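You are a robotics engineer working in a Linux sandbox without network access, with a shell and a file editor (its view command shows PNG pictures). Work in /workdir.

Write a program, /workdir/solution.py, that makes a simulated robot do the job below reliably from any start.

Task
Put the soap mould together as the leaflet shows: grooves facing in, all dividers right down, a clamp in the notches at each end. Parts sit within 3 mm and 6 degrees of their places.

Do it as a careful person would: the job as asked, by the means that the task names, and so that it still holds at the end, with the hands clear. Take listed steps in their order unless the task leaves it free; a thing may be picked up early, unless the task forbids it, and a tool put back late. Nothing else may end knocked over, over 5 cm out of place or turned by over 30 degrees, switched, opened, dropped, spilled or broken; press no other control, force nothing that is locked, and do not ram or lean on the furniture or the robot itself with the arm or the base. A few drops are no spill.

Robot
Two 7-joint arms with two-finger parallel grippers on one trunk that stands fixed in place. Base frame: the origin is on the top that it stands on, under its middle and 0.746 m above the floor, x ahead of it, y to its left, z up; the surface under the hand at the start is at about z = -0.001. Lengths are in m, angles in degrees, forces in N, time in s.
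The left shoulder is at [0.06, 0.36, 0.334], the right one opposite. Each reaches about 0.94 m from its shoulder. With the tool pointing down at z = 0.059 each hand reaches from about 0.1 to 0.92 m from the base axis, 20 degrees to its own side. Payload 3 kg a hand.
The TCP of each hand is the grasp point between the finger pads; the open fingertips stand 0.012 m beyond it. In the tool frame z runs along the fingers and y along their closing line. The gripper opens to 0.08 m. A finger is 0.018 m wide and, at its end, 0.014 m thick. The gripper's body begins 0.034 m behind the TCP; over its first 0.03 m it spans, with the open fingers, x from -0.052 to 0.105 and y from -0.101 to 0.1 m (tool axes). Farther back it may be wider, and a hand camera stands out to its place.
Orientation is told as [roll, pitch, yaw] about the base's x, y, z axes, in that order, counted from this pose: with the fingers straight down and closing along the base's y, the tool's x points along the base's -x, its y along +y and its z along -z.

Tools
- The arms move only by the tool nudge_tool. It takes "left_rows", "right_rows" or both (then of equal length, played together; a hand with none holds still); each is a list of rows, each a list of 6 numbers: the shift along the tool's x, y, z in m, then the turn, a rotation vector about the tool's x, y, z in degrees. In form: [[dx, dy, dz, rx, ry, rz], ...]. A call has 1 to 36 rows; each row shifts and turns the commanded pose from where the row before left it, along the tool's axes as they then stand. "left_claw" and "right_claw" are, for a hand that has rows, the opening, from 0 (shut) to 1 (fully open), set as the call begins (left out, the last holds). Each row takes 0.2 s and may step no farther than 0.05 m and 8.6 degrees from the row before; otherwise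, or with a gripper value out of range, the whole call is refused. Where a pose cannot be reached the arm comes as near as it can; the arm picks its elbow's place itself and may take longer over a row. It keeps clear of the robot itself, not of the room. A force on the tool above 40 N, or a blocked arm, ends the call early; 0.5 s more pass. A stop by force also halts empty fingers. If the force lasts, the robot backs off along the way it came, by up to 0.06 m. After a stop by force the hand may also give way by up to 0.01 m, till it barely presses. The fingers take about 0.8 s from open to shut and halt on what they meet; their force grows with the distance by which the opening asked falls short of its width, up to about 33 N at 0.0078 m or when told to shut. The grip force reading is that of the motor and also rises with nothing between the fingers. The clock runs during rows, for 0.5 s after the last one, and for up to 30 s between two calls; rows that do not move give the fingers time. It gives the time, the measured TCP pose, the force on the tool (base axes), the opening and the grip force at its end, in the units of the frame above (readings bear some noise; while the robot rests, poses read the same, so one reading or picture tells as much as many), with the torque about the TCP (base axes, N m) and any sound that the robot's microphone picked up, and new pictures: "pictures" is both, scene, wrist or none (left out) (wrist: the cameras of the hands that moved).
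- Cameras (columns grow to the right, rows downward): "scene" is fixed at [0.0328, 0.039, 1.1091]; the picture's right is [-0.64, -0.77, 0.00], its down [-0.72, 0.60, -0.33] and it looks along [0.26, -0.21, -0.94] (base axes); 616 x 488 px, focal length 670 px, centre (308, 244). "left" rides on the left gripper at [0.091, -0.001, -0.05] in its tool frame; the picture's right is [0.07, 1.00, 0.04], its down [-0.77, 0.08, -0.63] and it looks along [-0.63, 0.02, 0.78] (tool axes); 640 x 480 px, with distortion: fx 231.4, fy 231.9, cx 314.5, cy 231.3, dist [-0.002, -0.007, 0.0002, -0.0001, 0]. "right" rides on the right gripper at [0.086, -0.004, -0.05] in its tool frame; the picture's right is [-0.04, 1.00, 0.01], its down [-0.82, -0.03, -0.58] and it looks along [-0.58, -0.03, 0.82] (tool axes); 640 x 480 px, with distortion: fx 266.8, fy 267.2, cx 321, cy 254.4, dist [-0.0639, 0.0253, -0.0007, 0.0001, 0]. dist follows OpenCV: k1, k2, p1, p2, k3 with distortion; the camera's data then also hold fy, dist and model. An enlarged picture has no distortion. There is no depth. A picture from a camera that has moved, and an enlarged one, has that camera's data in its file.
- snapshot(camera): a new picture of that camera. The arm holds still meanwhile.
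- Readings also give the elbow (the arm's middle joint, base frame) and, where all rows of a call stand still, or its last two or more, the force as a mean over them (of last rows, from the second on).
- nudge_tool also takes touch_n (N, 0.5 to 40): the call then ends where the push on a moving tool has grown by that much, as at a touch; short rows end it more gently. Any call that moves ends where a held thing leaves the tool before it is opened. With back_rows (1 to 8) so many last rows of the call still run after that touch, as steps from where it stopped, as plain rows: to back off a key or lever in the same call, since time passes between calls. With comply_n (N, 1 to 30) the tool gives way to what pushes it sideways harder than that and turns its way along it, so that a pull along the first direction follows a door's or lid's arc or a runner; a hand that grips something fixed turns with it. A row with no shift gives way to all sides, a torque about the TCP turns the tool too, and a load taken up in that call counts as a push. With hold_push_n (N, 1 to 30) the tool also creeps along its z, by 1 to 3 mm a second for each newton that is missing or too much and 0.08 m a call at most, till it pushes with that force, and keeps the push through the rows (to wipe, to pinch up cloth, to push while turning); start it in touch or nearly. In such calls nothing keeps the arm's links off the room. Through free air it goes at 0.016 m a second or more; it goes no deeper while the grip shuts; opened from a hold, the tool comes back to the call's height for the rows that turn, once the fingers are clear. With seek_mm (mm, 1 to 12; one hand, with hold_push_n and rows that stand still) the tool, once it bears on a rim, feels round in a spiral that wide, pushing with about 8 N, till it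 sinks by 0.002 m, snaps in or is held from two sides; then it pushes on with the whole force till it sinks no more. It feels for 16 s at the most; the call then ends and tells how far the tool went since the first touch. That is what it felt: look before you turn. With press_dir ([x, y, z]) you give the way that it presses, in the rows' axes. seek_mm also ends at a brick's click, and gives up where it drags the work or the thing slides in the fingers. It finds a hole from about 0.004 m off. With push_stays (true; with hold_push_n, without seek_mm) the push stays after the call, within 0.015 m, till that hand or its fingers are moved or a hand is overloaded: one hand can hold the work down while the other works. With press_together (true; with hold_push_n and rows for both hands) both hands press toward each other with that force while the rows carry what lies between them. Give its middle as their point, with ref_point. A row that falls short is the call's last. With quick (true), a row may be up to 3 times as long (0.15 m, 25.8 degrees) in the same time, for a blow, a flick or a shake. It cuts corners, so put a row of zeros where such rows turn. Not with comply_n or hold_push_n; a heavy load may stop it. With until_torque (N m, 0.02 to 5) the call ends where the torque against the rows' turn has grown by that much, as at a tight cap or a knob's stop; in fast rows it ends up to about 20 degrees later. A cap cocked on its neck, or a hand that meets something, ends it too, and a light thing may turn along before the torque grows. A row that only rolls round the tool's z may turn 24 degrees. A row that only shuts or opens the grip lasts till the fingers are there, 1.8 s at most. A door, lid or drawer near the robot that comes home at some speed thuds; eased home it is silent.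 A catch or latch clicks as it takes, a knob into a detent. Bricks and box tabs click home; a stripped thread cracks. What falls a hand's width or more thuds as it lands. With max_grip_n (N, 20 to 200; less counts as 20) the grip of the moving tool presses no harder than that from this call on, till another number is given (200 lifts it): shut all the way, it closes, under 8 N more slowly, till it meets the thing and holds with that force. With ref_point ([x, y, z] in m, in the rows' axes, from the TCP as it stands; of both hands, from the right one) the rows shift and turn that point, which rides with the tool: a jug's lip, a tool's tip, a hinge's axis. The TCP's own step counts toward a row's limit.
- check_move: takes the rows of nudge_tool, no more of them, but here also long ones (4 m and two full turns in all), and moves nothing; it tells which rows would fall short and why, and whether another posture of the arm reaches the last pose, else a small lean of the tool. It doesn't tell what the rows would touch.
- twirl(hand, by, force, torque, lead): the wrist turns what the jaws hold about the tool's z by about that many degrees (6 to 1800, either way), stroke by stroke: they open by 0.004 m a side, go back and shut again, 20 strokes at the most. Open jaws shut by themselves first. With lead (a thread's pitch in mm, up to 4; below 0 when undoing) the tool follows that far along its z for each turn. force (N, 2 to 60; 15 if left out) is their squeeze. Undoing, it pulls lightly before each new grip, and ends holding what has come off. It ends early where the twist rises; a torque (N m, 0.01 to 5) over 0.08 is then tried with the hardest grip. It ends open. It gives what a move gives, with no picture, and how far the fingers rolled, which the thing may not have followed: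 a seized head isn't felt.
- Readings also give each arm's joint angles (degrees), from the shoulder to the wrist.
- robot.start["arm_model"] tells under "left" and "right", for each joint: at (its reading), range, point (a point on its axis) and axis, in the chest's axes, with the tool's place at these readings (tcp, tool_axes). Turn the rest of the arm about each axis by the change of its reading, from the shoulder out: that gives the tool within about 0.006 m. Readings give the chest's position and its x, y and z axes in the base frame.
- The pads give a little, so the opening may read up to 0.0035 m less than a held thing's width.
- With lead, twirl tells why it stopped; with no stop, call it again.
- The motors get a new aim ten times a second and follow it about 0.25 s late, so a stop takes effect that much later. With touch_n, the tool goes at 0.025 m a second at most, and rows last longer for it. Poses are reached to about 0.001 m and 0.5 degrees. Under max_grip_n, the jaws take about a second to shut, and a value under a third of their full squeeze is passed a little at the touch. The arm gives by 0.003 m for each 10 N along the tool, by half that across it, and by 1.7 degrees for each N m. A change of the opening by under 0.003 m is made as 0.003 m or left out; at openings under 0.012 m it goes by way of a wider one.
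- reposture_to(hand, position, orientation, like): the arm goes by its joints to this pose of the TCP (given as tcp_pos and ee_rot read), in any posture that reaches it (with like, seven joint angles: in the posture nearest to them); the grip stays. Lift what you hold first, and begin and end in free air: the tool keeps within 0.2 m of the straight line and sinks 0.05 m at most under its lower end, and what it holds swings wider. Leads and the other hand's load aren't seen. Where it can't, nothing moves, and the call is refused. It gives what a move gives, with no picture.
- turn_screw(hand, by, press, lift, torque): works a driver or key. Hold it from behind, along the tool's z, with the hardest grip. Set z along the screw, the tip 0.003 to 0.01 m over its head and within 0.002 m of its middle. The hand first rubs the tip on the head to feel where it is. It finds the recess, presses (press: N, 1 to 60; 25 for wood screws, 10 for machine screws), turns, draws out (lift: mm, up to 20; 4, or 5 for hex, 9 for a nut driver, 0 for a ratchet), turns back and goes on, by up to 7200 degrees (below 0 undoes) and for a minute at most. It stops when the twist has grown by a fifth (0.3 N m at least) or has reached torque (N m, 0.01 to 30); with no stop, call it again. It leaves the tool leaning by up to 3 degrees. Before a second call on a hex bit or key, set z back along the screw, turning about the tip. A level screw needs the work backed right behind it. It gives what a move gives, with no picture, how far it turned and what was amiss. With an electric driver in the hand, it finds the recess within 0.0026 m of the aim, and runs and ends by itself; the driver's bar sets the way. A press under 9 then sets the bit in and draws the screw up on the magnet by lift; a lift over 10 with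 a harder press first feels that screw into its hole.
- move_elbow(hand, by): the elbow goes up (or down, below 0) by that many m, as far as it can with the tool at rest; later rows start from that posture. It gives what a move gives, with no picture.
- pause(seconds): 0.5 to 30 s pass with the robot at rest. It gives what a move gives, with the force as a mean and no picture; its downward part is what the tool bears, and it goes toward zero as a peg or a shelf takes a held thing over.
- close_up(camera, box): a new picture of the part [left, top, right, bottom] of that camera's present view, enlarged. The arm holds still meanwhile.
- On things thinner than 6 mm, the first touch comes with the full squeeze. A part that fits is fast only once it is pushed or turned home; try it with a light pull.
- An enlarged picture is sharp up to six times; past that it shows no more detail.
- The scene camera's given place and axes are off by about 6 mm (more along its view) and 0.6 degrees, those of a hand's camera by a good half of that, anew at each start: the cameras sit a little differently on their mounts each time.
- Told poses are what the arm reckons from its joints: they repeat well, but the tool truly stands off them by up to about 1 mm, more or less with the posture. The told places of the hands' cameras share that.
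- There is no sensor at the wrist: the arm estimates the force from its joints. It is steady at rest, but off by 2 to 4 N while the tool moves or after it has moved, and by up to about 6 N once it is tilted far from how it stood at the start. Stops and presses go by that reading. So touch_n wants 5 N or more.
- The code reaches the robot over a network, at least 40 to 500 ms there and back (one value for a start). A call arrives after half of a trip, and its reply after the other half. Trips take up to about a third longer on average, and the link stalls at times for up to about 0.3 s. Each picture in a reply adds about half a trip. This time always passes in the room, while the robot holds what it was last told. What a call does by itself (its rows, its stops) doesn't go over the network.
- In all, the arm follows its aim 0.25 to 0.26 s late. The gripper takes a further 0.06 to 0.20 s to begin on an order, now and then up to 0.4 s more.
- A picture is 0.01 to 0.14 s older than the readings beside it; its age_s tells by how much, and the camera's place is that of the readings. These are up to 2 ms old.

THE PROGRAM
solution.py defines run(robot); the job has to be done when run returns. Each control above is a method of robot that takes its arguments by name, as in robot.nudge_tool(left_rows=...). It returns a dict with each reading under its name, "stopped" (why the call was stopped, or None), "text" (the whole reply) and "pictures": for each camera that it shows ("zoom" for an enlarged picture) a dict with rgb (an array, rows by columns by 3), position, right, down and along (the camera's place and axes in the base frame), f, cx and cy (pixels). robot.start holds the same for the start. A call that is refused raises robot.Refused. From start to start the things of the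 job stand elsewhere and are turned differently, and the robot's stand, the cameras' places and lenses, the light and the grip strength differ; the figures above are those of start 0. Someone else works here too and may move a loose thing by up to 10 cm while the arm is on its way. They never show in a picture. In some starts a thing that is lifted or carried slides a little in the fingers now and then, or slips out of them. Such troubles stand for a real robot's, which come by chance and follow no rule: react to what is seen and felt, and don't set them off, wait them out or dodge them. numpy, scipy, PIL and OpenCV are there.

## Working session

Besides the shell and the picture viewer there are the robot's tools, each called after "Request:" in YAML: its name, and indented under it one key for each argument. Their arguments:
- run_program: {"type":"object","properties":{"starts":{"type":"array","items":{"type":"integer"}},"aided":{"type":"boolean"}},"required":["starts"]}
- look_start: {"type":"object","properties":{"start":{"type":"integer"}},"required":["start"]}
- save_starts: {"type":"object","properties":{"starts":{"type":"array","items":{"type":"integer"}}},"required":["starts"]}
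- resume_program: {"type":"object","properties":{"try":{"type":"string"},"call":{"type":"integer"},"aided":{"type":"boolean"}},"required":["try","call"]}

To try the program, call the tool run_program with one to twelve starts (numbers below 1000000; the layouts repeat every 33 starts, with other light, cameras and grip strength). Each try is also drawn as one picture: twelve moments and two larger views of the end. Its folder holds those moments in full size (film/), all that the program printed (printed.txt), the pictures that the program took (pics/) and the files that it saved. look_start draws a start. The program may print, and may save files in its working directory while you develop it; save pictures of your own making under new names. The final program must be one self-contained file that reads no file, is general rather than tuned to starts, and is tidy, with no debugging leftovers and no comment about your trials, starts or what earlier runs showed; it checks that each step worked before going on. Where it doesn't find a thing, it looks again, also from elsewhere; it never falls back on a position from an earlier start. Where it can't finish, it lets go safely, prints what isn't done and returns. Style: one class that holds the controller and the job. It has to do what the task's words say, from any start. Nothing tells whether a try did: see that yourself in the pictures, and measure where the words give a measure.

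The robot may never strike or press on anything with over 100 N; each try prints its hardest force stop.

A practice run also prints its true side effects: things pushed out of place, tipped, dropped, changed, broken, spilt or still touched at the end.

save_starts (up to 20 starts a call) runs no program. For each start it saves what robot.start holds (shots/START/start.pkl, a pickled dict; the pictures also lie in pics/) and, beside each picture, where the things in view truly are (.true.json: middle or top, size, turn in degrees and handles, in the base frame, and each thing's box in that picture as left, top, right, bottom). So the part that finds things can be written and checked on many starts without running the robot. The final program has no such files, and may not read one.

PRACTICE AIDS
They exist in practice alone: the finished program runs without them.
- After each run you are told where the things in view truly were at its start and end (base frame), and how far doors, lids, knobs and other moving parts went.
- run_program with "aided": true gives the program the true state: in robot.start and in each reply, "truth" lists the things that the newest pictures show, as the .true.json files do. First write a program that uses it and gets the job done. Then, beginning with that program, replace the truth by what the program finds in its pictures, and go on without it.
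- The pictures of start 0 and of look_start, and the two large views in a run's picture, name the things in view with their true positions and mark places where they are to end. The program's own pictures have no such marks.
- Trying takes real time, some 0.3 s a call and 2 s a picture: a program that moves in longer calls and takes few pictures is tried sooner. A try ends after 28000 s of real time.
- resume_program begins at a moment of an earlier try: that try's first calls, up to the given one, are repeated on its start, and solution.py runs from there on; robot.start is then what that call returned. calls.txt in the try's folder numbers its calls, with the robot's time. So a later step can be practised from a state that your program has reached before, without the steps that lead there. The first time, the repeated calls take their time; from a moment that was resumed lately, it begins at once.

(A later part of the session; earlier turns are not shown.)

```bash
cd /workdir && cat mk.sh && wc -l src/*.py && cat src/a_head.py
```

```text
#!/bin/bash
cd /workdir
if [ "$1" = final ]; then cat src/[a-w]_*.py | grep -v '#DBG' > solution.py; else cat src/[a-x]_*.py > solution.py; fi
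python -c "import ast;ast.parse(open('solution.py').read())"; wc -l solution.py; date
  264 src/a_head.py
  166 src/b_motion.py
   71 src/c_see.py
  169 src/d_fit.py
  203 src/e_find.py
  223 src/f_job.py
   50 src/x_dbg.py
 1146 total
"""Assembles the soap mould with two arms.

Every thing is a box with box-shaped cuts.  The hand cameras find the things from 3-D line
segments and track them by fitting their edges.  One hand carries a part while the other
watches from the side, so that the part is lined up with its grooves before it goes down.

A part's x runs along its length, y through its thickness (grooves on +y) and z up.
"""
import itertools
from types import SimpleNamespace as Record

import cv2
import numpy as np
from numpy.linalg import inv, norm
from scipy.ndimage import gaussian_filter1d
from scipy.spatial.transform import Rotation

MM = 0.001
HANDS = ("left", "right")
OTHER = {"left": "right", "right": "left"}
SIDE = {"left": 1, "right": -1}

# The arms.
JOINT_RANGE = np.array([[-164, 164], [-99, 99], [-164, 164], [6, 174], [-164, 164], [-33, 179], [-209, 119]], float)
JOINT_SIGN = {"left": np.array([-1, 1, -1, 1, -1, 1, -1.0]), "right": np.ones(7)}
SHOULDER = {hand: np.array([0.06, 0.36 * SIDE[hand], 0.334]) for hand in HANDS}
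UPPER_ARM = np.array([0.0825, 0, 0.316])
FOREARM = np.array([-0.0825, 0, 0.384])
WRIST = np.array([-0.088, 0, 0.207])
TOOL_DOWN = np.diag([-1.0, 1, -1, 1])
FULL_OPENING = 0.08
FINGERTIP = 0.012

# The things, in mm before their common scale is measured: size, then (middle, size) of each cut.
THROUGH = 999
BEVEL = 0.5
SLOT_Y, SLOT_DEPTH = 67.5, 8
CROSS_X, END_X, CLAMP_X = 47.5, 97.5, 118
GROOVE_DEPTH, NOTCH_DEPTH, CLAMP_LEG = 4, 6, 16
DESIGN = {
    "base": ((290, 176, 20), [((0, y, 10), (272, 13, 2 * SLOT_DEPTH)) for y in (-SLOT_Y, SLOT_Y)]),
    "long wall": ((270, 12, 50),
                  [((x, 6, 0), (4.2, 2 * GROOVE_DEPTH, THROUGH)) for x in (-CROSS_X, 0, CROSS_X)]
                  + [((x, 6, 0), (11.4, 2 * GROOVE_DEPTH, THROUGH)) for x in (-END_X, END_X)]
                  + [((x, 0, 25), (17.2, THROUGH, 2 * NOTCH_DEPTH)) for x in (-CLAMP_X, CLAMP_X)]),
    "end wall": ((130, 10, 42), [((0, 5, 0), (4.2, 2 * GROOVE_DEPTH, THROUGH))]),
    "long divider": ((192, 3, 52), [((x, 0, 26), (4.2, THROUGH, 53)) for x in (-CROSS_X, 0, CROSS_X)]),
    "cross divider": ((130, 3, 52), [((0, 0, -26), (4.2, THROUGH, 53))]),
    "clamp": ((158, 16, 28), [((0, 0, -14), (148, THROUGH, 2 * CLAMP_LEG))]),
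    "leaflet": ((420, 4, 297), []),
}
COUNT = {"long wall": 2, "end wall": 2, "long divider": 1, "cross divider": 3, "clamp": 2}
BOARD_THICKNESS = 0.011
# The range of (red - blue) / (red + blue) of each thing.
TINT = {"base": (0.05, 1), "long wall": (0.18, 1), "end wall": (0.18, 1), "long divider": (-1, -0.08),
        "cross divider": (-0.15, 0.3), "clamp": (-0.2, 0.3), "leaflet": (-1, 1)}


def turn(axis, angle):
    """Rotation matrices about a coordinate axis, by angles in radians."""
    angle = np.asarray(angle, float)
    matrix = np.zeros(angle.shape + (3, 3))
    i, j = (axis + 1) % 3, (axis + 2) % 3
    matrix[..., axis, axis] = 1
    matrix[..., i, i] = matrix[..., j, j] = np.cos(angle)
    matrix[..., j, i] = np.sin(angle)
    matrix[..., i, j] = -np.sin(angle)
    return matrix


def frame(position, axes=np.eye(3)):
    position = np.asarray(position, float)
    matrix = np.zeros(position.shape[:-1] + (4, 4))
    matrix[..., :3, :3], matrix[..., :3, 3], matrix[..., 3, 3] = axes, position, 1
    return matrix


def pose(x=0.0, y=0.0, z=0.0, roll=0.0, pitch=0.0, yaw=0.0):
    return frame((x, y, z), Rotation.from_euler("xyz", (roll, pitch, yaw), degrees=True).as_matrix())


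def twist(vector):
    return frame(vector[:3], Rotation.from_rotvec(vector[3:]).as_matrix())


def untwist(matrix):
    return np.r_[matrix[:3, 3], Rotation.from_matrix(matrix[:3, :3]).as_rotvec()]


def gap(a, b):
    """Distance and angle (degrees) between two poses."""
    step = untwist(inv(a) @ b)
    return norm(step[:3]), np.degrees(norm(step[3:]))


def carry(matrix, points):
    """Points moved by one pose, or by each of several."""
    shift = matrix[:3, 3] if matrix.ndim == 2 else matrix[..., None, :3, 3]
    return np.asarray(points, float) @ np.swapaxes(matrix[..., :3, :3], -1, -2) + shift


def unit(vectors):
    return vectors / (norm(vectors, axis=-1, keepdims=True) + 1e-12)


def grid(*values):
    return np.array(list(itertools.product(*values)), float)


def slack(shift, angle):
    """Standard deviations of a pose, from mm and degrees."""
    return np.r_[np.broadcast_to(shift, 3) * MM, np.radians(np.broadcast_to(angle, 3))]


def box_distance(points, place, half):
    over = abs(carry(inv(place), points)) - half
    return norm(np.maximum(over, 0), axis=-1) + np.minimum(over.max(-1), 0)


def arm_shape(hand, joints):
    """Tool poses, and centres and radii of balls that cover the arm from its foot to its wrist."""
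    angles = np.radians(np.atleast_2d(joints)) * JOINT_SIGN[hand]
    axes = [turn(2, 0 * angles[:, 0])]
    for i in range(7):
        axes.append(axes[-1] @ turn(2 - i % 2, angles[:, i]))
    shoulder = SHOULDER[hand]
    elbow = shoulder + axes[3] @ UPPER_ARM
    wrist = elbow + axes[4] @ FOREARM
    balls = [(shoulder, 0, -30, 0, -290, 110), (shoulder, 0, 0, 0, -190, 70), (shoulder, 1, 0, -20, -100, 75),
             (shoulder, 1, 0, -65, 0, 68), (shoulder, 1, 0, 65, 0, 68), (shoulder, 2, 0, 20, 100, 72),
             (shoulder, 3, 0, 0, 200, 65), (elbow, 3, 0, 50, 0, 68), (elbow, 3, 0, -50, 0, 68),
             (elbow, 4, -75, 0, 85, 65), (wrist, 5, 0, 0, -210, 62), (wrist, 5, 0, -55, -120, 50),
             (wrist, 5, 0, -75, 0, 62), (wrist, 5, 0, 0, 0, 58), (wrist, 6, -88, 0, -35, 55),
             (wrist, 6, -88, 0, 25, 52)]
    centres = np.stack([origin + axes[i] @ np.array(place) * MM for origin, i, *place, _ in balls], 1)
    return frame(wrist + axes[6] @ WRIST, axes[7]), centres, np.array([ball[-1] for ball in balls]) * MM


def hand_shape(opening, fine=False):
    """Balls (x, y, z, radius) that cover the gripper and its camera, in the tool frame."""
    inner = opening / MM / 2
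    balls = [grid([0], np.linspace(-78, 78, 7), [-61, -85], [29]), grid([0], [-94, 94], [-46], [12]),
             [(0, 0, -130, 48), (-42, -42, -128, 32), (-42, 42, -128, 32), (96, 0, -58, 24), (55, 0, -80, 14)]]
    if fine:
        for z in np.arange(11, -36, -4.0):
            outer = inner + 13 + min(12, 0.3 * (11 - z))
            across = np.linspace(inner + 1, outer, 4)
            balls.append(grid([-8, -4, 0, 4, 8], np.r_[across, -across], [z], [1]))
    else:
        balls += [grid([0], [-inner - 8, inner + 8], [1], [14]), grid([0], [-inner - 13, inner + 13], [-20], [16])]
    return np.vstack(balls) * MM


def solve_arm(hand, tool):
    """All joint angles, with the wrist not flipped, that put the tool at a pose."""
    q7 = np.radians(np.arange(*JOINT_RANGE[6], 2.0)) * JOINT_SIGN[hand][6]
    axes6 = tool[:3, :3] @ turn(2, -q7)
    reach = tool[:3, 3] - axes6 @ WRIST - SHOULDER[hand]
    a, b = norm(UPPER_ARM), norm(FOREARM)
    found = []
    with np.errstate(invalid="ignore"):
        q4 = (np.arccos(((reach ** 2).sum(1) - a * a - b * b) / (2 * a * b))
              + np.arctan2(UPPER_ARM[0], UPPER_ARM[2]) - np.arctan2(FOREARM[0], FOREARM[2]))
        reach4 = turn(1, -q4) @ UPPER_ARM + FOREARM
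        reach6 = np.einsum("nji,nj->ni", axes6, reach)
        bend = np.arccos(reach4[:, 2] / np.hypot(reach6[:, 0], reach6[:, 2]))
        for branch in (1, -1):
            q6 = branch * bend - np.arctan2(reach6[:, 0], reach6[:, 2])
            reach5 = np.einsum("nij,nj->ni", turn(1, q6), reach6)
            q5 = np.pi * (reach4[:, 0] < 0) - np.arctan2(reach5[:, 1], reach5[:, 0])
            axes3 = axes6 @ turn(1, -q6) @ turn(2, -q5) @ turn(1, -q4)
            for way in (1, -1):
                q = np.c_[np.arctan2(way * axes3[:, 1, 2], way * axes3[:, 0, 2]), way * np.arccos(axes3[:, 2, 2]),
                          np.arctan2(way * axes3[:, 2, 1], -way * axes3[:, 2, 0]), q4, q5, q6]
                found.append(np.degrees(np.c_[(q + np.pi) % (2 * np.pi) - np.pi, q7]) * JOINT_SIGN[hand])
        joints = np.vstack(found)
        return joints[(joint_room(joints) > 3) & (abs(joints[:, 4]) < 125) & (abs(joints[:, 2]) < 120)]


def joint_room(joints):
    return np.minimum(joints - JOINT_RANGE[:, 0], JOINT_RANGE[:, 1] - joints).min(-1)


def solid(size, cuts, piece=10):
    """A box less its cuts: the boxes, and its edges in short pieces with the normals of their two faces."""
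    half = np.array(size) / 2
    cuts = np.array(cuts, float).reshape(-1, 2, 3)
    low, high = cuts[:, 0] - cuts[:, 1] / 2, cuts[:, 0] + cuts[:, 1] / 2
    planes = [np.unique(np.clip(np.r_[low[:, a], high[:, a], -half[a], half[a]], -half[a], half[a])) for a in range(3)]
    cells = np.stack(np.meshgrid(*[(p[1:] + p[:-1]) / 2 for p in planes], indexing="ij"), -1)[..., None, :]
    filled = np.pad(~((cells > low) & (cells < high)).all(-1).any(-1), 1)
    pieces, eye = [], np.eye(3)
    for a, b, c in ((0, 1, 2), (1, 2, 0), (2, 0, 1)):
        along = filled.transpose(a, b, c)[1:-1]
        for j, k in itertools.product(range(len(planes[b])), range(len(planes[c]))):
            last = 0
            for around, stretch in itertools.groupby(tuple(x.ravel()) for x in along[:, j:j + 2, k:k + 2]):
                first, last = last, last + len(list(stretch))
                around = np.reshape(around, (2, 2)).astype(int)
                if around.sum() % 2:
                    start, end = planes[a][first] + 0.7, planes[a][last] - 0.7
                    marks = np.linspace(start, end, int(np.ceil((end - start) / piece)) + 1)
                    pieces += [np.r_[eye[a] * (u + v) / 2 + eye[b] * planes[b][j] + eye[c] * planes[c][k],
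                                     eye[a] * (v - u) / 2, eye[b] * (around[0].sum() - around[1].sum()),
                                     eye[c] * (around[:, 0].sum() - around[:, 1].sum()), around.sum() == 1]
                               for u, v in zip(marks, marks[1:])]
    pieces = np.array(pieces)
    return Record(half=half * MM, low=np.r_[[-half], low] * MM, high=np.r_[[half], high] * MM,
                  middle=pieces[:, :3] * MM, arm=pieces[:, 3:6] * MM, face1=pieces[:, 6:9], face2=pieces[:, 9:12],
                  convex=pieces[:, 12] > 0)


def crosses(points, eye, place, low, high):
    """Whether the lines from points to an eye pass through the first box, other than within a later one."""
    back = inv(place)
    start = carry(back, points)
    way = carry(back, eye) - start + 1e-12
    a, b = (low[:, None] - start) / way, (high[:, None] - start) / way
    enter, leave = np.minimum(a, b).max(-1).clip(0), np.maximum(a, b).min(-1).clip(None, 1)
    return (enter[0] < leave[0]) & ~((enter[1:] <= enter[0] + 1e-9) & (leave[1:] >= leave[0] - 1e-9)).any(0)


def link(local, parent=None, **more):
    """A pose to be estimated, which may ride on another."""
    return Record(key=object(), local=local, parent=parent, **more)


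def where(node):
    return node.local if node.parent is None else where(node.parent) @ node.local


def lineage(node):
    return [] if node is None else [node] + lineage(node.parent)


def hang(node, parent, place=None):
    """Lets a node ride on another parent, at its present or a given place."""
    place = where(node) if place is None else place
    node.local, node.parent = place if parent is None else inv(where(parent)) @ place, parent


class MouldAssembler:
    """The controller of both arms and the job.  A step that fails raises RuntimeError."""

    def __init__(self, robot):
        self.robot = robot
        self.reading = robot.start
        self.random = np.random.default_rng(0)
        self.lens = {hand: robot.start["pictures"][hand] for hand in HANDS}
        self.told_mount = {hand: inv(self.told(hand)) @ self.camera_of(self.lens[hand]) for hand in HANDS}
        self.mount = {hand: link(self.told_mount[hand], slack=slack(3.5, 0.5)) for hand in HANDS}
        self.tool = {hand: link(self.told(hand), told=self.told(hand), slack=slack(0.5, 0.12)) for hand in HANDS}
        self.held = dict.fromkeys(HANDS)
        self.things = []
        self.base = None
        self.table = 0.005
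        self.set_scale(0.97)

    def set_scale(self, scale):
        self.scale = scale
        self.shapes = {kind: solid(size, cuts, 25) if kind == "leaflet"
                       else solid(np.array(size) * scale, np.array(cuts) * scale, 10 * scale)
                       for kind, (size, cuts) in DESIGN.items()}
```

```bash
cd /workdir && cat src/b_motion.py src/c_see.py
```

```text
    # ---------------------------------------------------------------- moving

    def told(self, hand):
        return pose(*self.reading[hand + "_tcp_pos"], *self.reading[hand + "_ee_rot"]) @ TOOL_DOWN

    def joints(self, hand):
        return np.array(self.reading[hand + "_joint angles"], float)

    def opening(self, hand):
        return self.reading[hand + "_gripper_width"]

    def note_tool(self, hand, told):
        """Starts a new estimate of the tool's pose; over a short way the arm's error stays what it was."""
        last = self.tool[hand]
        distance, angle = gap(last.told, told)
        error = inv(last.told) @ last.local if distance < 0.04 and angle < 8 else np.eye(4)
        self.tool[hand] = link(told @ error, told=told, slack=last.slack)
        if self.held[hand]:
            self.held[hand].parent = self.tool[hand]

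    def glide(self, hand, *targets, step=0.025, rest=0, opening=None, **options):
        """Moves the tool along straight lines through poses; tells whether it got there unstopped."""
        rows, here = [], self.told(hand)
        for target in targets:
            distance, angle = gap(here, target)
            count = int(max(1, np.ceil(distance / step), np.ceil(angle / min(7, 500 * step))))
            whole = untwist(inv(here) @ target)
            for i in range(count):
                row = untwist(inv(twist(whole * i / count)) @ twist(whole * (i + 1) / count))
                rows.append(np.r_[row[:3], np.degrees(row[3:])].tolist())
            here = target
        rows += [[0.0] * 6] * rest
        if opening is not None:
            options[hand + "_claw"] = float(np.clip(opening / FULL_OPENING, 0, 1))
        for first in range(0, len(rows), 36):
            self.reading = self.robot.nudge_tool(**{hand + "_rows": rows[first:first + 36]}, **options)
            if self.reading["stopped"]:
                break
        self.note_tool(hand, self.told(hand))
        distance, angle = gap(self.told(hand), here)
        return not self.reading["stopped"] and distance < 0.005 and angle < 3

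    def balls(self, hand, joints, load=None, opening=None):
        """Centres and radii of the balls of an arm, its hand and its load (kind, pose in the tool)."""
        tools, centres, radii = arm_shape(hand, joints)
        extra = hand_shape(self.opening(hand) if opening is None else opening)
        if load is None and self.held[hand]:
            load = self.held[hand].kind, self.held[hand].local
        if load:
            half = self.shapes[load[0]].half - 0.006
            points = grid(np.linspace(-half[0], half[0], int(half[0] / 0.01) + 2), [0], [-half[2], 0, half[2]])
            extra = np.r_[extra, np.c_[carry(load[1], points), np.full(len(points), 0.012)]]
        return np.concatenate([centres, carry(tools, extra[:, :3])], 1), np.r_[radii, extra[:, 3]]

    def room_around(self, points, without=()):
        """Distance of points from the table, the camera pole and all known things."""
        room = np.minimum(box_distance(points, pose(-0.03, 0, 0.06), np.array([0.125, 0.08, 0.06])),
                          box_distance(points, pose(-0.08, 0, 0.6), np.array([0.1, 0.035, 0.6]))) - 0.01
        room = np.minimum(room, points[..., 2] - self.table)
        for thing in self.things:
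            if thing not in without and thing not in self.held.values():
                half, place = self.shapes[thing.kind].half, where(thing)
                room = np.minimum(room, box_distance(points, place, half))
        return room

    def clearance(self, hand, joints, other=True, load=None, opening=None):
        """For each posture, how far the arm stays from the room, itself and (if asked) the other arm."""
        centres, radii = self.balls(hand, joints, load, opening)
        room = (self.room_around(centres[:, 5:]) - radii[5:]).min(1)
        own = norm(centres[:, 16:, None] - centres[:, None, :7], axis=-1) - radii[16:, None] - radii[:7]
        room = np.minimum(room, own.min((1, 2)))
        if other is not False:
            theirs, sizes = self.balls(OTHER[hand], self.joints(OTHER[hand]) if other is True else other)
            for each in theirs:
                apart = norm(centres[:, 5:, None] - each, axis=-1) - radii[5:, None] - sizes
                room = np.minimum(room, apart.min((1, 2)) - 0.01)
        return room

    def posture(self, hand, tool, near=None, other=False, room=0.01):
        """The easiest free posture for a tool pose, or the one nearest to given joint angles."""
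        joints = solve_arm(hand, tool)
        if near is None:
            cost = (abs(joints[:, 2]) + 0.3 * abs(joints[:, 4]) + 0.1 * abs(joints[:, 0])
                    - 6 * np.minimum(joint_room(joints), 14))
            joints = joints[np.argsort(cost)[:24:3]]
        else:
            joints = joints[np.argsort(norm(joints - near, axis=1))[:1]]
        if not len(joints):
            return None
        free = np.flatnonzero(self.clearance(hand, joints, other) >= room)
        return joints[free[0]] if len(free) else None

    def legs(self, hand, start, goal, room):
        """The straight way between two postures in legs that the arm accepts, or None if it isn't free."""
        way = np.linspace(start, goal, int(abs(goal - start)[:4].sum() / 3 + abs(goal - start)[4:].sum() / 8) + 3)
        if self.clearance(hand, way).min() < room:
            return None
        track = arm_shape(hand, way)[0][:, :3, 3]
        stray = norm(track - np.linspace(track[0], track[-1], len(track)), axis=1).max()
        sink = min(track[0, 2], track[-1, 2]) - track[:, 2].min()
        count = int(np.ceil(np.sqrt(max(stray / 0.12, sink / 0.025, 0.5))))
        return list(np.linspace(start, goal, count + 1)[1:])

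    def route(self, hand, goal, detour):
        """Postures that lead to a goal clear of everything, by way of raised ones where needed."""
        start = self.joints(hand)
        room = min(0.025, self.clearance(hand, [start, goal]).min() - 0.003)
        for attempt in range(detour, 50):
            stops = [start]
            for share in ([], [0.5], [0], [1], [0, 1], [0, 0.5, 1])[attempt if attempt < 6 else 1 + attempt % 5]:
                between = start + share * (goal - start)
                shift = [0, 0, 0.08] + self.random.normal(size=3) * min(0.1, 0.003 * attempt)
                shift[2] = abs(shift[2])
                stops.append(self.posture(hand, frame(shift) @ arm_shape(hand, between)[0][0], between, True, room))
            stops = [stop for stop in stops if stop is not None] + [goal]
            way = []
            for a, b in zip(stops, stops[1:]):
                legs = self.legs(hand, a, b, room)
                if legs is None:
                    break
                way += legs
            else:
                return way
        return None

    def follow(self, hand, way):
        """Takes the arm through postures; tells whether it arrived."""
        for joints in way:
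            tool = arm_shape(hand, joints)[0][0]
            angles = Rotation.from_matrix((tool @ TOOL_DOWN)[:3, :3]).as_euler("xyz", degrees=True)
            try:
                self.reading = self.robot.reposture_to(hand=hand, position=tool[:3, 3].tolist(),
                                                       orientation=angles.tolist(), like=joints.tolist())
            except self.robot.Refused:
                return False
            self.note_tool(hand, self.told(hand))
            self.check_load(hand)
            if self.reading["stopped"] or gap(self.told(hand), tool)[0] > 0.01:
                return False
        return True

    def try_travel(self, hand, goal, may_shoo=True):
        """Takes the arm to a posture through free air; the other arm gives way if it must and may."""
        if abs(self.joints(hand) - goal).max() < 1:
            return True
        if self.clearance(hand, goal)[0] >= min(0.02 * may_shoo, self.clearance(hand, goal, False)[0]):
            for detour in (0, 6):
                way = self.route(hand, goal, detour)
                if way and self.follow(hand, way):
                    return True
        return may_shoo and self.park(OTHER[hand], False) and self.try_travel(hand, goal, False)

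    def travel(self, hand, goal, may_shoo=True):
        if not self.try_travel(hand, goal, may_shoo) and not (
                self.park(hand, may_shoo) and self.try_travel(hand, goal, may_shoo)):
            raise RuntimeError(f"the {hand} arm finds no way")

    def park(self, hand, may_shoo=True):
        aside = self.posture(hand, pose(0.36, 0.6 * SIDE[hand], 0.34) @ TOOL_DOWN, room=-1)
        return self.try_travel(hand, aside, may_shoo)

    def check_load(self, hand):
        part = self.held[hand]
        if part and self.opening(hand) < part.width - 0.0015:
            raise RuntimeError(f"the {part.kind} has slipped out of the fingers")

    # ---------------------------------------------------------------- looking

    @staticmethod
    def camera_of(picture):
        axes = np.array([picture["right"], picture["down"], picture["along"]]).T
        return frame(picture["position"], Rotation.from_matrix(axes).as_matrix())

    def shoot(self, hand, boxes):
        """Enlarged pictures of parts of a hand camera's view."""
        shots = [self.robot.close_up(camera=hand, box=[int(x) for x in box])["pictures"]["zoom"] for box in boxes]
        self.note_tool(hand, self.camera_of(shots[-1]) @ inv(self.told_mount[hand]))
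        hands = [(where(self.tool[each]), self.opening(each)) for each in HANDS]
        return [Record(rgb=np.ascontiguousarray(shot["rgb"]), focal=shot["f"], hand=hand, tool=self.tool[hand],
                       centre=np.array([shot["cx"], shot["cy"]]) - 0.5, hands=hands) for shot in shots]

    def sweep(self, hand, shift=0.0):
        """Pictures of the hand's half of the table, from above everything that stands on it."""
        pictures = []
        for x, y in zip((0.3, 0.47, 0.36, 0.52, 0.28, 0.43, 0.25, 0.49), np.linspace(0.56, -0.07, 8) + shift):
            joints = self.posture(hand, pose(x, y * SIDE[hand], 0.33, pitch=150 * (x - 0.33)) @ TOOL_DOWN)
            if joints is not None and self.try_travel(hand, joints):
                pictures += self.shoot(hand, [(0, 0, 380, 285), (260, 0, 640, 285)])
        return pictures

    def corners(self, thing):
        return carry(where(thing), grid((-1, 1), (-1, 1), (-1, 1)) * self.shapes[thing.kind].half)

    def box_around(self, hand, points, pad):
        """The part of a hand camera's view that shows points and some room around them."""
        lens = self.lens[hand]
        local = carry(inv(where(self.tool[hand]) @ self.mount[hand].local), points)
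        local = (local[:, None] + grid((-pad, pad), (-pad, pad), [0])).reshape(-1, 3)
        rays = (local / np.maximum(local[:, 2:], 0.01)).clip((-1.6, -1.2, 1), (1.6, 1.2, 1))
        matrix = np.array([[lens["f"], 0, lens["cx"]], [0, lens.get("fy", lens["f"]), lens["cy"]], [0, 0, 1]])
        pixels = cv2.projectPoints(rays, np.zeros(3), np.zeros(3), matrix, lens.get("dist"))[0][:, 0]
        size = np.array(lens["rgb"].shape[1::-1])
        low, high = pixels.min(0).clip(0, size), pixels.max(0).clip(0, size)
        half = size / 2 * max(((high - low) / size).max(), 0.18)
        middle = ((low + high) / 2).clip(half, size - half)
        return np.r_[middle - half, middle + half]

    def take_vantage(self, hand, points, azimuth, elevation, distance, beside=None):
        """Brings a camera to where it sees points, as near as may be to a wished bearing and distance from them.

        With beside (postures of the other arm) that arm stays at work, and the opposite bearing is as good.
        """
        centre, views = points.mean(0), []
        mount = self.mount[hand].local
        working = [] if beside is None else [(where(self.tool[OTHER[hand]]), self.opening(OTHER[hand]))]
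        blockers = [thing for thing in self.things if thing.kind == "leaflet"]
        for _ in range(400):
            around, up, back, swing, dip = self.random.normal(size=5) * (40, 12, 0.05, 15, 10)
            bearing = azimuth + around + 180 * self.random.integers(1 + len(working))
            height = np.clip(elevation + up, 20, 88)
            eye = centre + pose(pitch=-height, yaw=bearing)[:3, 0] * (distance + abs(back))
            tool = pose(pitch=height - 62 + dip, yaw=bearing + 180 + swing) @ TOOL_DOWN
            tool[:3, 3] = eye - (tool @ mount)[:3, 3]
            views.append(((around / 35) ** 2 + (up / 12) ** 2 + abs(back) / 0.04 + (swing / 40) ** 2 + (dip / 25) ** 2, tool))
        best = None
        for cost, tool in sorted(views, key=lambda view: view[0]):
            if best and cost > best[0]:
                break
            local = carry(inv(tool @ mount), points)
            unseen = self.hidden(points, (tool @ mount)[:3, 3], working + [(tool, FULL_OPENING)], blockers)
            cost += 12 * np.mean(unseen | (abs(local[:, :2]) > local[:, 2:] * (1, 0.75)).any(1))
            if best is None or cost < best[0]:
                joints = self.posture(hand, tool, other=False if beside is None else beside, room=0.025)
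                if joints is not None:
                    best = cost, joints
        return bool(best) and self.try_travel(hand, best[1], beside is None)
```

```bash
cd /workdir && cat src/d_fit.py src/e_find.py
```

```text
    # ---------------------------------------------------------------- fitting things to pictures

    def camera(self, picture):
        return where(picture.tool) @ self.mount[picture.hand].local

    def project(self, picture, points):
        """Pixels and depths of points, and which of them lie in the picture."""
        local = carry(inv(self.camera(picture)), points)
        pixels = local[..., :2] / np.maximum(local[..., 2:], 1e-3) * picture.focal + picture.centre
        inside = ((pixels > 3) & (pixels < np.array(picture.rgb.shape[1::-1]) - 4)).all(-1) & (local[..., 2] > 0.02)
        return pixels, local[..., 2], inside

    def hidden(self, points, eye, hands, things):
        """Which points are behind a thing or a hand, seen from the eye."""
        covered = np.zeros(len(points), bool)
        for thing in things:
            shape = self.shapes[thing.kind]
            covered |= crosses(points, eye, where(thing), shape.low, shape.high)
        for tool, opening in hands:
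            inner = opening / MM / 2
            boxes = [((-24, -104, -140), (24, 104, -35)), ((-55, -55, -290), (55, 55, -110))]
            for near, far, back, front in ((0, 16, -12, 11), (0, 23, -26, -12), (6, 28, -40, -26)):
                boxes += [((-11, inner + near, back), (11, inner + far, front)),
                          ((-11, -inner - far, back), (11, -inner - near, front))]
            for low, high in np.array(boxes) * MM:
                covered |= crosses(points, eye, tool, low[None], high[None])
        return covered

    def trace(self, picture, thing, columns, covariance):
        """For each visible piece of a thing's edges: how it moves with the unknowns, and the picture's edges near it."""
        shape, place, camera = self.shapes[thing.kind], where(thing), self.camera(picture)
        sight = carry(inv(place), camera[:3, 3]) - shape.middle
        a, b = (sight * shape.face1).sum(1), (sight * shape.face2).sum(1)
        outline = (a > 0) != (b > 0)
        bulge = unit(np.where(outline[:, None], abs(b)[:, None] * shape.face1 + abs(a)[:, None] * shape.face2,
                              shape.face1 + shape.face2))
        outward = shape.face1 + shape.face2
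        middle = shape.middle + np.where(shape.convex, BEVEL, -BEVEL)[:, None] * MM * (bulge - outward)
        ends, depth, inside = self.project(picture, carry(place, [middle - shape.arm, middle + shape.arm]))
        seen = np.flatnonzero(inside.all(0) & (norm(ends[1] - ends[0], axis=1) > 2) & (depth[0] < 0.6)
                              & np.where(shape.convex, (a > 0) | (b > 0), (a > 0) & (b > 0)))
        if len(seen):
            probes = np.vstack([(shape.middle + 0.0002 * outward + end * shape.arm)[seen] for end in (-0.8, 0.8)])
            others = [other for other in self.things if other is not thing]
            covered = self.hidden(carry(place, probes), camera[:3, 3], picture.hands, others + [thing])
            seen = seen[~covered.reshape(2, -1).any(0)]
        if not len(seen):
            return None
        ends, pixel = ends[:, seen], depth[:, seen].mean(0) / picture.focal
        normal = unit(ends[1] - ends[0]) @ [[0, 1], [-1, 0]]
        points = carry(place, middle[seen])
        slope = np.c_[normal, -(normal * (ends.mean(0) - picture.centre)).sum(1) / picture.focal]
        pixel = pixel / norm(slope, axis=1)
        across = unit(slope) @ camera[:3, :3].T
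        rows = np.zeros((len(seen), len(covariance)))
        rows[:, 0] = (across * (points - place[:3, 3])).sum(1)
        movers = [(node, where(node), 1) for node in lineage(thing)]
        for node, axes, sign in movers + [(picture.tool, where(picture.tool), -1), (self.mount[picture.hand], camera, -1)]:
            if node.key in columns:
                lever = np.cross(points - axes[:3, 3], across)
                rows[:, columns[node.key]] += sign * np.c_[across @ axes[:3, :3], lever @ axes[:3, :3]]

        doubt = np.sqrt(abs((rows @ covariance * rows).sum(1)))
        span = np.minimum((3 * doubt + 0.001) / pixel + 3, 120)
        steps = np.arange(-int(span.max()), int(span.max()) + 1)
        lattice = np.linspace(ends[0], ends[1], 10, axis=1)[:, :, None] + normal[:, None, None] * steps[:, None]
        profile = cv2.remap(picture.rgb, lattice.reshape(-1, len(steps), 2).astype(np.float32), None, cv2.INTER_LINEAR,
                            borderMode=cv2.BORDER_REPLICATE).reshape(len(seen), 10, len(steps), 3).mean(1)
        change = norm(gaussian_filter1d(profile, 1.0, axis=1, order=1), axis=2)
        left, mid, right = change[:, :-2], change[:, 1:-1], change[:, 2:]
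        contrast = mid / (profile[:, 1:-1].mean(2) + 25) * (mid >= left) * (mid > right) * (abs(steps[1:-1]) < span[:, None])
        offset = steps[1:-1] + np.clip(0.5 * (left - right) / (left - 2 * mid + right - 1e-9), -1, 1)
        best = np.argsort(-contrast, axis=1)[:, :5]
        contrast = np.take_along_axis(contrast, best, 1)
        sharp = outline[seen] & ((outward[seen] @ place[2, :3] > -0.5) | (thing in self.held.values()))
        return Record(rows=rows, peaks=np.take_along_axis(offset, best, 1) * pixel[:, None], piece=seen,
                      strength=contrast ** 2 / (contrast ** 2 + 0.06 ** 2), weight=np.where(sharp, 1, 0.5),
                      blur=np.hypot(0.6 * pixel, np.where(sharp, 0.2, 0.4) * MM))

    @staticmethod
    def pool(traces):
        traces = [vars(trace) for trace in traces if trace]
        return Record(**{key: np.concatenate([trace[key] for trace in traces]) for key in traces[0]}) if traces else None

    @staticmethod
    def agreement(trace, shift, widen=1.0):
        """How well each edge found agrees with its piece, when that is shifted across the line of sight."""
        return trace.strength * np.exp(-0.5 * ((trace.peaks - shift[..., None]) / (widen * trace.blur[:, None])) ** 2)

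    def settle(self, trace, rows, step, prior):
        """Robust least squares from a first guess, for unknowns of unit variance about the prior."""
        for widen in (2.5, 2, 1.5, 1.5, 1, 1):
            agreement = self.agreement(trace, rows @ step, widen)
            best = agreement.max(1)
            peaks = np.take_along_axis(trace.peaks, agreement.argmax(1)[:, None], 1)[:, 0]
            weighted = rows.T * (best / (best + 0.3) / trace.blur ** 2)
            information = weighted @ rows + np.eye(len(step))
            step = np.linalg.solve(information, weighted @ peaks + prior)
        score = trace.weight @ self.agreement(trace, rows @ step).max(1) - 0.5 * ((step - prior) ** 2).sum()
        return score, step, information

    def match(self, trace, rows, count=160):
        """The step of the unknowns that fits most edges, from chains of edges paired at random."""
        sizes, basis = np.linalg.eigh(rows.T @ rows)
        basis = basis[:, ::-1][:, :int(np.clip((sizes > (1.5 * MM) ** 2).sum(), 3, 14))]
        reduced, each = rows @ basis, np.arange(count)
        steps, spread = np.zeros((count, basis.shape[1])), np.tile(np.eye(basis.shape[1]), (count, 1, 1))
        appeal = trace.weight * trace.strength[:, 0] + 1e-6
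        for _ in range(basis.shape[1] + 10):
            picks = self.random.choice(len(rows), (count, 5), p=appeal / appeal.sum())
            pulls = reduced[picks] @ spread
            doubts = (pulls * reduced[picks]).sum(2)
            chosen = (doubts * self.random.random(doubts.shape)).argmax(1)
            pick, pull = picks[each, chosen], pulls[each, chosen]
            variance = doubts[each, chosen] + trace.blur[pick] ** 2
            miss = trace.peaks[pick] - (reduced[pick] * steps).sum(1)[:, None]
            odds = trace.strength[pick] * np.exp(-0.5 * miss ** 2 / variance[:, None]) / self.random.exponential(size=miss.shape)
            gain = pull * ((odds.max(1) > 0.05) / variance)[:, None]
            steps += gain * miss[each, odds.argmax(1)][:, None]
            spread -= gain[:, :, None] * pull[:, None]
        scores = self.agreement(trace, steps @ reduced.T, 2).max(2) @ trace.weight - 0.5 * (steps ** 2).sum(1)
        zero = np.zeros(rows.shape[1])
        guesses = [zero] + [basis @ steps[i] for i in np.argsort(-scores)[:4]]
        return max((self.settle(trace, rows, guess, zero) for guess in guesses), key=lambda result: result[0])

    def fit(self, pictures, things, calibrate=False, cameras=True):
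        """Moves things (and the cameras) to where their edges fit the pictures, and notes how well they do."""
        nodes = [node for thing in things for node in lineage(thing)]
        nodes += [picture.tool for picture in pictures] * cameras + list(self.mount.values()) * calibrate
        nodes = list({node.key: node for node in nodes}.values())
        columns = {node.key: slice(1 + 6 * i, 7 + 6 * i) for i, node in enumerate(nodes)}
        prior = np.concatenate([[0.015 if calibrate else 1e-7]] + [node.slack for node in nodes])
        covariance, total = np.diag(prior ** 2), np.zeros(len(prior))

        def advance(step):
            total[:] += step
            for node in nodes:
                node.local = node.local @ twist(step[columns[node.key]])
            if calibrate:
                self.set_scale(self.scale * (1 + step[0]))

        def judge(thing, trace, step):
            thing.pieces, thing.weights = trace.piece, trace.weight
            thing.support = self.agreement(trace, trace.rows @ step, 1.3).max(1)
            thing.seen = trace.weight.sum()
            thing.quality = trace.weight @ thing.support / thing.seen

        for thing in things:
            thing.seen = thing.quality = 0
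            trace = self.pool(self.trace(picture, thing, columns, covariance) for picture in pictures)
            if trace:
                root = np.linalg.cholesky(covariance)
                _, step, information = self.match(trace, trace.rows @ root)
                judge(thing, trace, root @ step)
                if thing.quality > 0.2:
                    advance(root @ step)
                    covariance = root @ inv(information) @ root.T
        for _ in range(2):
            traces = [(thing, self.pool(self.trace(picture, thing, columns, covariance) for picture in pictures))
                      for thing in things if thing.quality > 0.2]
            joint = self.pool(trace for _, trace in traces)
            if joint:
                _, step, information = self.settle(joint, joint.rows * prior, 0 * prior, -total / prior)
                for thing, trace in traces:
                    if trace:
                        judge(thing, trace, step * prior)
                advance(step * prior)
                covariance = inv(information) * np.outer(prior, prior)

    # ---------------------------------------------------------------- finding things

    @staticmethod
    def analyse(picture):
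        """Adds a picture's line segments, its tint, and how much edge there is in each of eight directions."""
        if hasattr(picture, "segments"):
            return
        rgb = cv2.GaussianBlur(picture.rgb.astype(np.float32), (0, 0), 0.7)
        bright = rgb.mean(2)
        picture.tint = (rgb[..., 0] - rgb[..., 2]) / (rgb[..., 0] + rgb[..., 2] + 10)
        detector = cv2.createLineSegmentDetector(quant=1.5, sigma_scale=0.4)
        segments = []
        for channel in (90 * np.log(bright + 20) - 270, 160 * picture.tint + 110):
            found = detector.detect(channel.clip(0, 255).astype(np.uint8))[0]
            ends = np.zeros((0, 2, 2)) if found is None else found.reshape(-1, 2, 2)
            length = norm(ends[:, 1] - ends[:, 0], axis=1)
            segments.append(ends[np.argsort(-length)[:min(120, (length > 22).sum())]])
        picture.segments = np.vstack(segments)
        dy, dx = np.gradient(rgb, axis=(0, 1))
        doubled = ((dx + 1j * dy) ** 2).sum(2) / (bright + 25) ** 2
        strength = (abs(doubled) / (abs(doubled) + 0.08 ** 2)).astype(np.float32)
        angle = np.angle(doubled).astype(np.float32)
        layers = [cv2.dilate(strength * (3 * np.cos(angle - i * np.pi / 4) - 1.8).clip(0, 1), None) for i in range(8)]
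        picture.edginess = np.dstack([(255 * cv2.GaussianBlur(layer, (0, 0), 1)).astype(np.uint8) for layer in layers])

    def lines(self, pictures, tolerance):
        """Straight edges in space (pairs of end points) that pictures from three places or more agree on."""
        rays, eyes = [], []
        for picture in pictures:
            self.analyse(picture)
            camera, ends = self.camera(picture), (picture.segments - picture.centre) / picture.focal
            rays.append(np.dstack([ends, np.ones((len(ends), 2))]) @ camera[:3, :3].T)
            eyes.append(np.tile(camera[:3, 3], (len(ends), 1)))
        rays, eyes = unit(np.vstack(rays)), np.vstack(eyes)
        station = np.unique(eyes.round(3), axis=0, return_inverse=True)[1].ravel()
        planes, heading = unit(np.cross(rays[:, 0], rays[:, 1])), unit(rays[:, 1] - rays[:, 0])
        levels, half = (eyes * planes).sum(1), (rays[:, 1] * heading).sum(1)

        def votes(mates, backing):
            return sum(backing[..., station[mates] == each].max(-1) for each in np.unique(station[mates]))

        proposals = []
        for i, (ray, eye) in enumerate(zip(rays, eyes)):
            depth = (levels - planes @ eye)[:, None] / (planes @ ray.T + 1e-12)
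            height = eye[2] + depth * ray[:, 2]
            mates = np.flatnonzero(((depth > 0.08) & (depth < 0.7) & (height > -0.02) & (height < 0.28)).all(1)
                                   & (abs(planes @ planes[i]) < 0.992))
            bearing = (unit(eye + depth[mates, :, None] * ray - eyes[mates, None]) * heading[mates, None]).sum(2)
            low, high = bearing.min(1), bearing.max(1)
            shared = np.minimum(high, half[mates]) - np.maximum(low, -half[mates])
            shared /= np.maximum(high - low, 2 * half[mates])
            mates, shared = mates[shared > 0.3], shared[shared > 0.3]
            if len(mates) > 1:
                ends = eye + depth[mates, :, None] * ray
                miss = abs(ends @ planes[mates].T - levels[mates]).max(1)
                backing = shared * np.maximum(0, 1 - (miss / tolerance) ** 2)
                best = votes(mates, backing).argmax()
                proposals.append((votes(mates, backing[best]), i, ends[best], mates, backing[best]))
        lines, free = [], np.ones(len(rays), bool)
        for _, i, ends, mates, backing in sorted(proposals, key=lambda proposal: -proposal[0]):
            if free[i] and votes(mates, backing * free[mates]) > 1.2:
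                lines.append(ends)
                free[i] = free[mates[backing > 0.2]] = False
        return np.reshape(lines, (-1, 2, 3))

    def rate(self, kind, places, pictures, count):
        """A quick score from 0 to 1 for each of many poses of a thing, from its edges and its tint."""
        shape = self.shapes[kind]
        some = np.flatnonzero(shape.convex)
        some = some[np.linspace(0, len(some) - 1, min(count, len(some))).astype(int)]
        spots = np.r_[grid((-0.6, 0.6), [0], [0.4]), grid((-0.95, -0.25, 0.25, 0.95), [0], [0.9])] * shape.half
        sums = np.zeros((4, len(places)))
        for picture in pictures:
            chosen = np.flatnonzero(self.project(picture, carry(places, shape.middle[some[::8]]))[2].any(1))
            near = places[chosen]
            eye = np.einsum("nji,nj->ni", near[:, :3, :3], self.camera(picture)[:3, 3] - near[:, :3, 3])
            a, b = (eye @ face[some].T > (shape.middle * face).sum(1)[some] for face in (shape.face1, shape.face2))
            pixels, _, inside = self.project(picture, carry(near, shape.middle[some]))
            way = self.project(picture, carry(near, (shape.middle + shape.arm)[some]))[0] - pixels
            layer = np.rint(np.arctan2(way[..., 0], -way[..., 1]) * 8 / np.pi).astype(int) % 8
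            column, row = np.moveaxis(np.rint(pixels * inside[..., None]).astype(int), -1, 0)
            weight = inside * ((a != b) + 0.4 * (a & b))
            sums[:2, chosen] += (weight * picture.edginess[row, column, layer]).sum(1) / 255, weight.sum(1)
            pixels, _, inside = self.project(picture, carry(near, spots))
            column, row = np.moveaxis(np.rint(pixels * inside[..., None]).astype(int), -1, 0)
            tint = picture.tint[row, column]
            sums[2:, chosen] += (inside & ((tint < TINT[kind][0]) | (tint > TINT[kind][1]))).sum(1), inside.sum(1)
        return sums[0] / (sums[1] + 0.3 * len(some)) * (1 - sums[2] / (sums[3] + 1))

    def guesses(self, kind, lines, pictures, upright):
        """Poses of a thing that lay one of its long edges along a line, the most likely first."""
        half = self.shapes[kind].half
        rolls = {"leaflet": (-30, 30), "long divider": range(-12, 13, 4), "cross divider": range(-12, 13, 4),
                 "clamp": (0, 90, 180, 270)}.get(kind, (0,)) if upright else range(0, 360, 6)
        around = np.array([pose(roll=roll) @ frame(edge * half) @ pose(yaw=yaw) for roll in rolls
                           for edge in grid([0], (-1, 1), (-1, 1)) for yaw in (0, 180)[:1 + ("wall" in kind)]])
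        places = [np.zeros((0, 4, 4))]
        for line in lines:
            length, heading = norm(line[1] - line[0]), unit(line[1] - line[0])
            if min(0.5 * half[0], 0.05) < length < 2.2 * half[0] and abs(heading[2]) < (0.12 if upright else 0.95):
                side = unit(np.cross([0, 0, 1], heading))
                play = abs(half[0] - length / 2)
                slides = np.linspace(-play, play, int(play / 0.003) + 2)[:, None]
                along = frame(line.mean(0) + slides * heading, np.c_[heading, side, np.cross(heading, side)])
                batch = (along[:, None] @ around).reshape(-1, 4, 4)
                foot = batch[:, 2, 3] - abs(batch[:, 2, :3]) @ half - self.table
                places.append(batch[(foot > -0.01) & (foot < (0.025 if upright else 0.1))])
        places = np.vstack(places)
        for count, keep, views in ((16, 2000, pictures[::1 + 2 * (len(places) > 30000)]), (150, 400, pictures)):
            score = np.concatenate([self.rate(kind, batch, views, count)
                                    for batch in np.array_split(places, len(places) // 10000 + 1)])
            places = places[np.argsort(-score)[:keep]]
        tops = carry(places, [[0, 0, half[2]], [0, 0, -half[2]]])
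        same = norm(tops[:, None] - tops, axis=3).max(2) < 0.012
        return places[~np.tril(same, -1).any(1)]

    def overlap(self, thing, other):
        """The share of a thing that lies well inside another, taken as plain boxes."""
        spots = grid(np.linspace(-0.9, 0.9, 9), [0], (-0.8, 0, 0.8)) * self.shapes[thing.kind].half
        return np.mean(box_distance(carry(where(thing), spots), where(other), self.shapes[other.kind].half) < 0.001)

    def find(self, pictures, wanted, upright=True, tolerance=0.0015):
        """Adds the wanted things (kind: count) that the pictures show to the known ones."""
        lines = self.lines(pictures, tolerance)
        for thing in self.things:
            distance = box_distance(lines, where(thing), self.shapes[thing.kind].half)
            lines = lines[distance.max(1) > 0.002]
        found = []
        for kind, count in wanted.items():
            for place in self.guesses(kind, lines, pictures, upright)[:count + 5] if count else ():
                thing = link(place, kind=kind, slack=slack((4, 2, 2), (3, 1, 1)), seat=None, failures=0)
                self.fit(pictures, [thing], cameras=False)
                thing.merit = min(thing.quality, 0.1 + self.rate(kind, thing.local[None], pictures, 150)[0])
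                found.append(thing)
        wanted = dict(wanted)
        for thing in sorted(found, key=lambda thing: -thing.merit):
            if wanted[thing.kind] and thing.merit > 0.3 and all(self.overlap(thing, other) < 0.25 for other in self.things):
                self.fit(pictures, [thing], cameras=False)
                dbg('found', thing.kind, round(thing.merit, 2), round(thing.quality, 2), thing.seen, dtruth(self, thing))  #DBG
                if thing.quality > 0.42 and thing.seen > 60:
                    self.things.append(thing)
                    wanted[thing.kind] -= 1

    def missing(self):
        return {kind: count - sum(thing.kind == kind for thing in self.things) for kind, count in COUNT.items()}

    def find_large(self, kind, pictures, calibrate):
        """The base or the leaflet; each hand's pictures are searched alone, as the cameras may not agree yet."""
        guesses = []
        for hand in HANDS:
            own = [picture for picture in pictures if picture.hand == hand]
            guesses.append(self.guesses(kind, self.lines(own, 0.003), own, True)[:3])
        mounts, scale, results = [self.mount[hand].local for hand in HANDS], self.scale, []

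        def try_at(place):
            for hand, mount in zip(HANDS, mounts):
                self.mount[hand].local = mount
            self.set_scale(scale)
            thing = link(place, kind=kind, slack=slack(4, 1), seat=None)
            self.fit(pictures, [thing], calibrate, cameras=False)
            return thing

        for place in np.vstack(guesses):
            thing = try_at(place)
            results.append((thing.quality * self.rate(kind, thing.local[None], pictures, 150)[0], thing.local))
        thing = try_at(max(results, key=lambda result: result[0])[1]) if results else None
        dbg(kind, np.round([r[0] for r in results], 2), thing and (thing.quality, thing.seen, dtruth(self, thing)))  #DBG
        return thing if thing and thing.quality > 0.35 else None

    def survey(self):
        """Finds everything on the table, and measures the parts' scale and how the cameras sit."""
        self.table = 0.26
        for hand in HANDS:
            self.glide(hand, pose(z=max(0.0, 0.38 - self.told(hand)[2, 3])) @ self.told(hand), opening=FULL_OPENING)
        pictures = []
        for shift in (0, 0.04, -0.04):
            self.table = 0.26
            for hand in HANDS:
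                self.park(OTHER[hand])
                pictures += self.sweep(hand, shift)
            self.table = -0.005
            self.base = self.find_large("base", pictures, True)
            leaflet = self.find_large("leaflet", pictures, False)
            if self.base and leaflet:
                break
        else:
            raise RuntimeError("the base or the leaflet is not to be seen")
        self.things = [self.base, leaflet]
        self.table = self.base.local[2, 3] - self.shapes["base"].half[2] - BOARD_THICKNESS
        self.find(pictures, self.missing())
        for hand in HANDS[::-1]:
            for azimuth, elevation in ((180, 45), (95, 45), (30, 75), (-100, 70)):
                if self.take_vantage(hand, self.corners(self.base), azimuth * SIDE[hand], elevation, 0.27):
                    pictures += self.shoot(hand, [self.box_around(hand, self.corners(self.base), 0.02)])
        for _ in range(2):
            self.fit(pictures, [thing for thing in self.things if thing is not leaflet], calibrate=True)
        dbg('scale', self.scale, *[(untwist(inv(self.told_mount[h]) @ self.mount[h].local) * 1e3).round(1) for h in HANDS])  #DBG
        dsave(self, 'survey', pictures)  #DBG
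        for upright in (True, False):
            if any(self.missing().values()):
                self.find(pictures, self.missing(), upright)
        for thing in self.things: dbg('  ', thing.kind, round(thing.quality, 2), dtruth(self, thing))  #DBG
```

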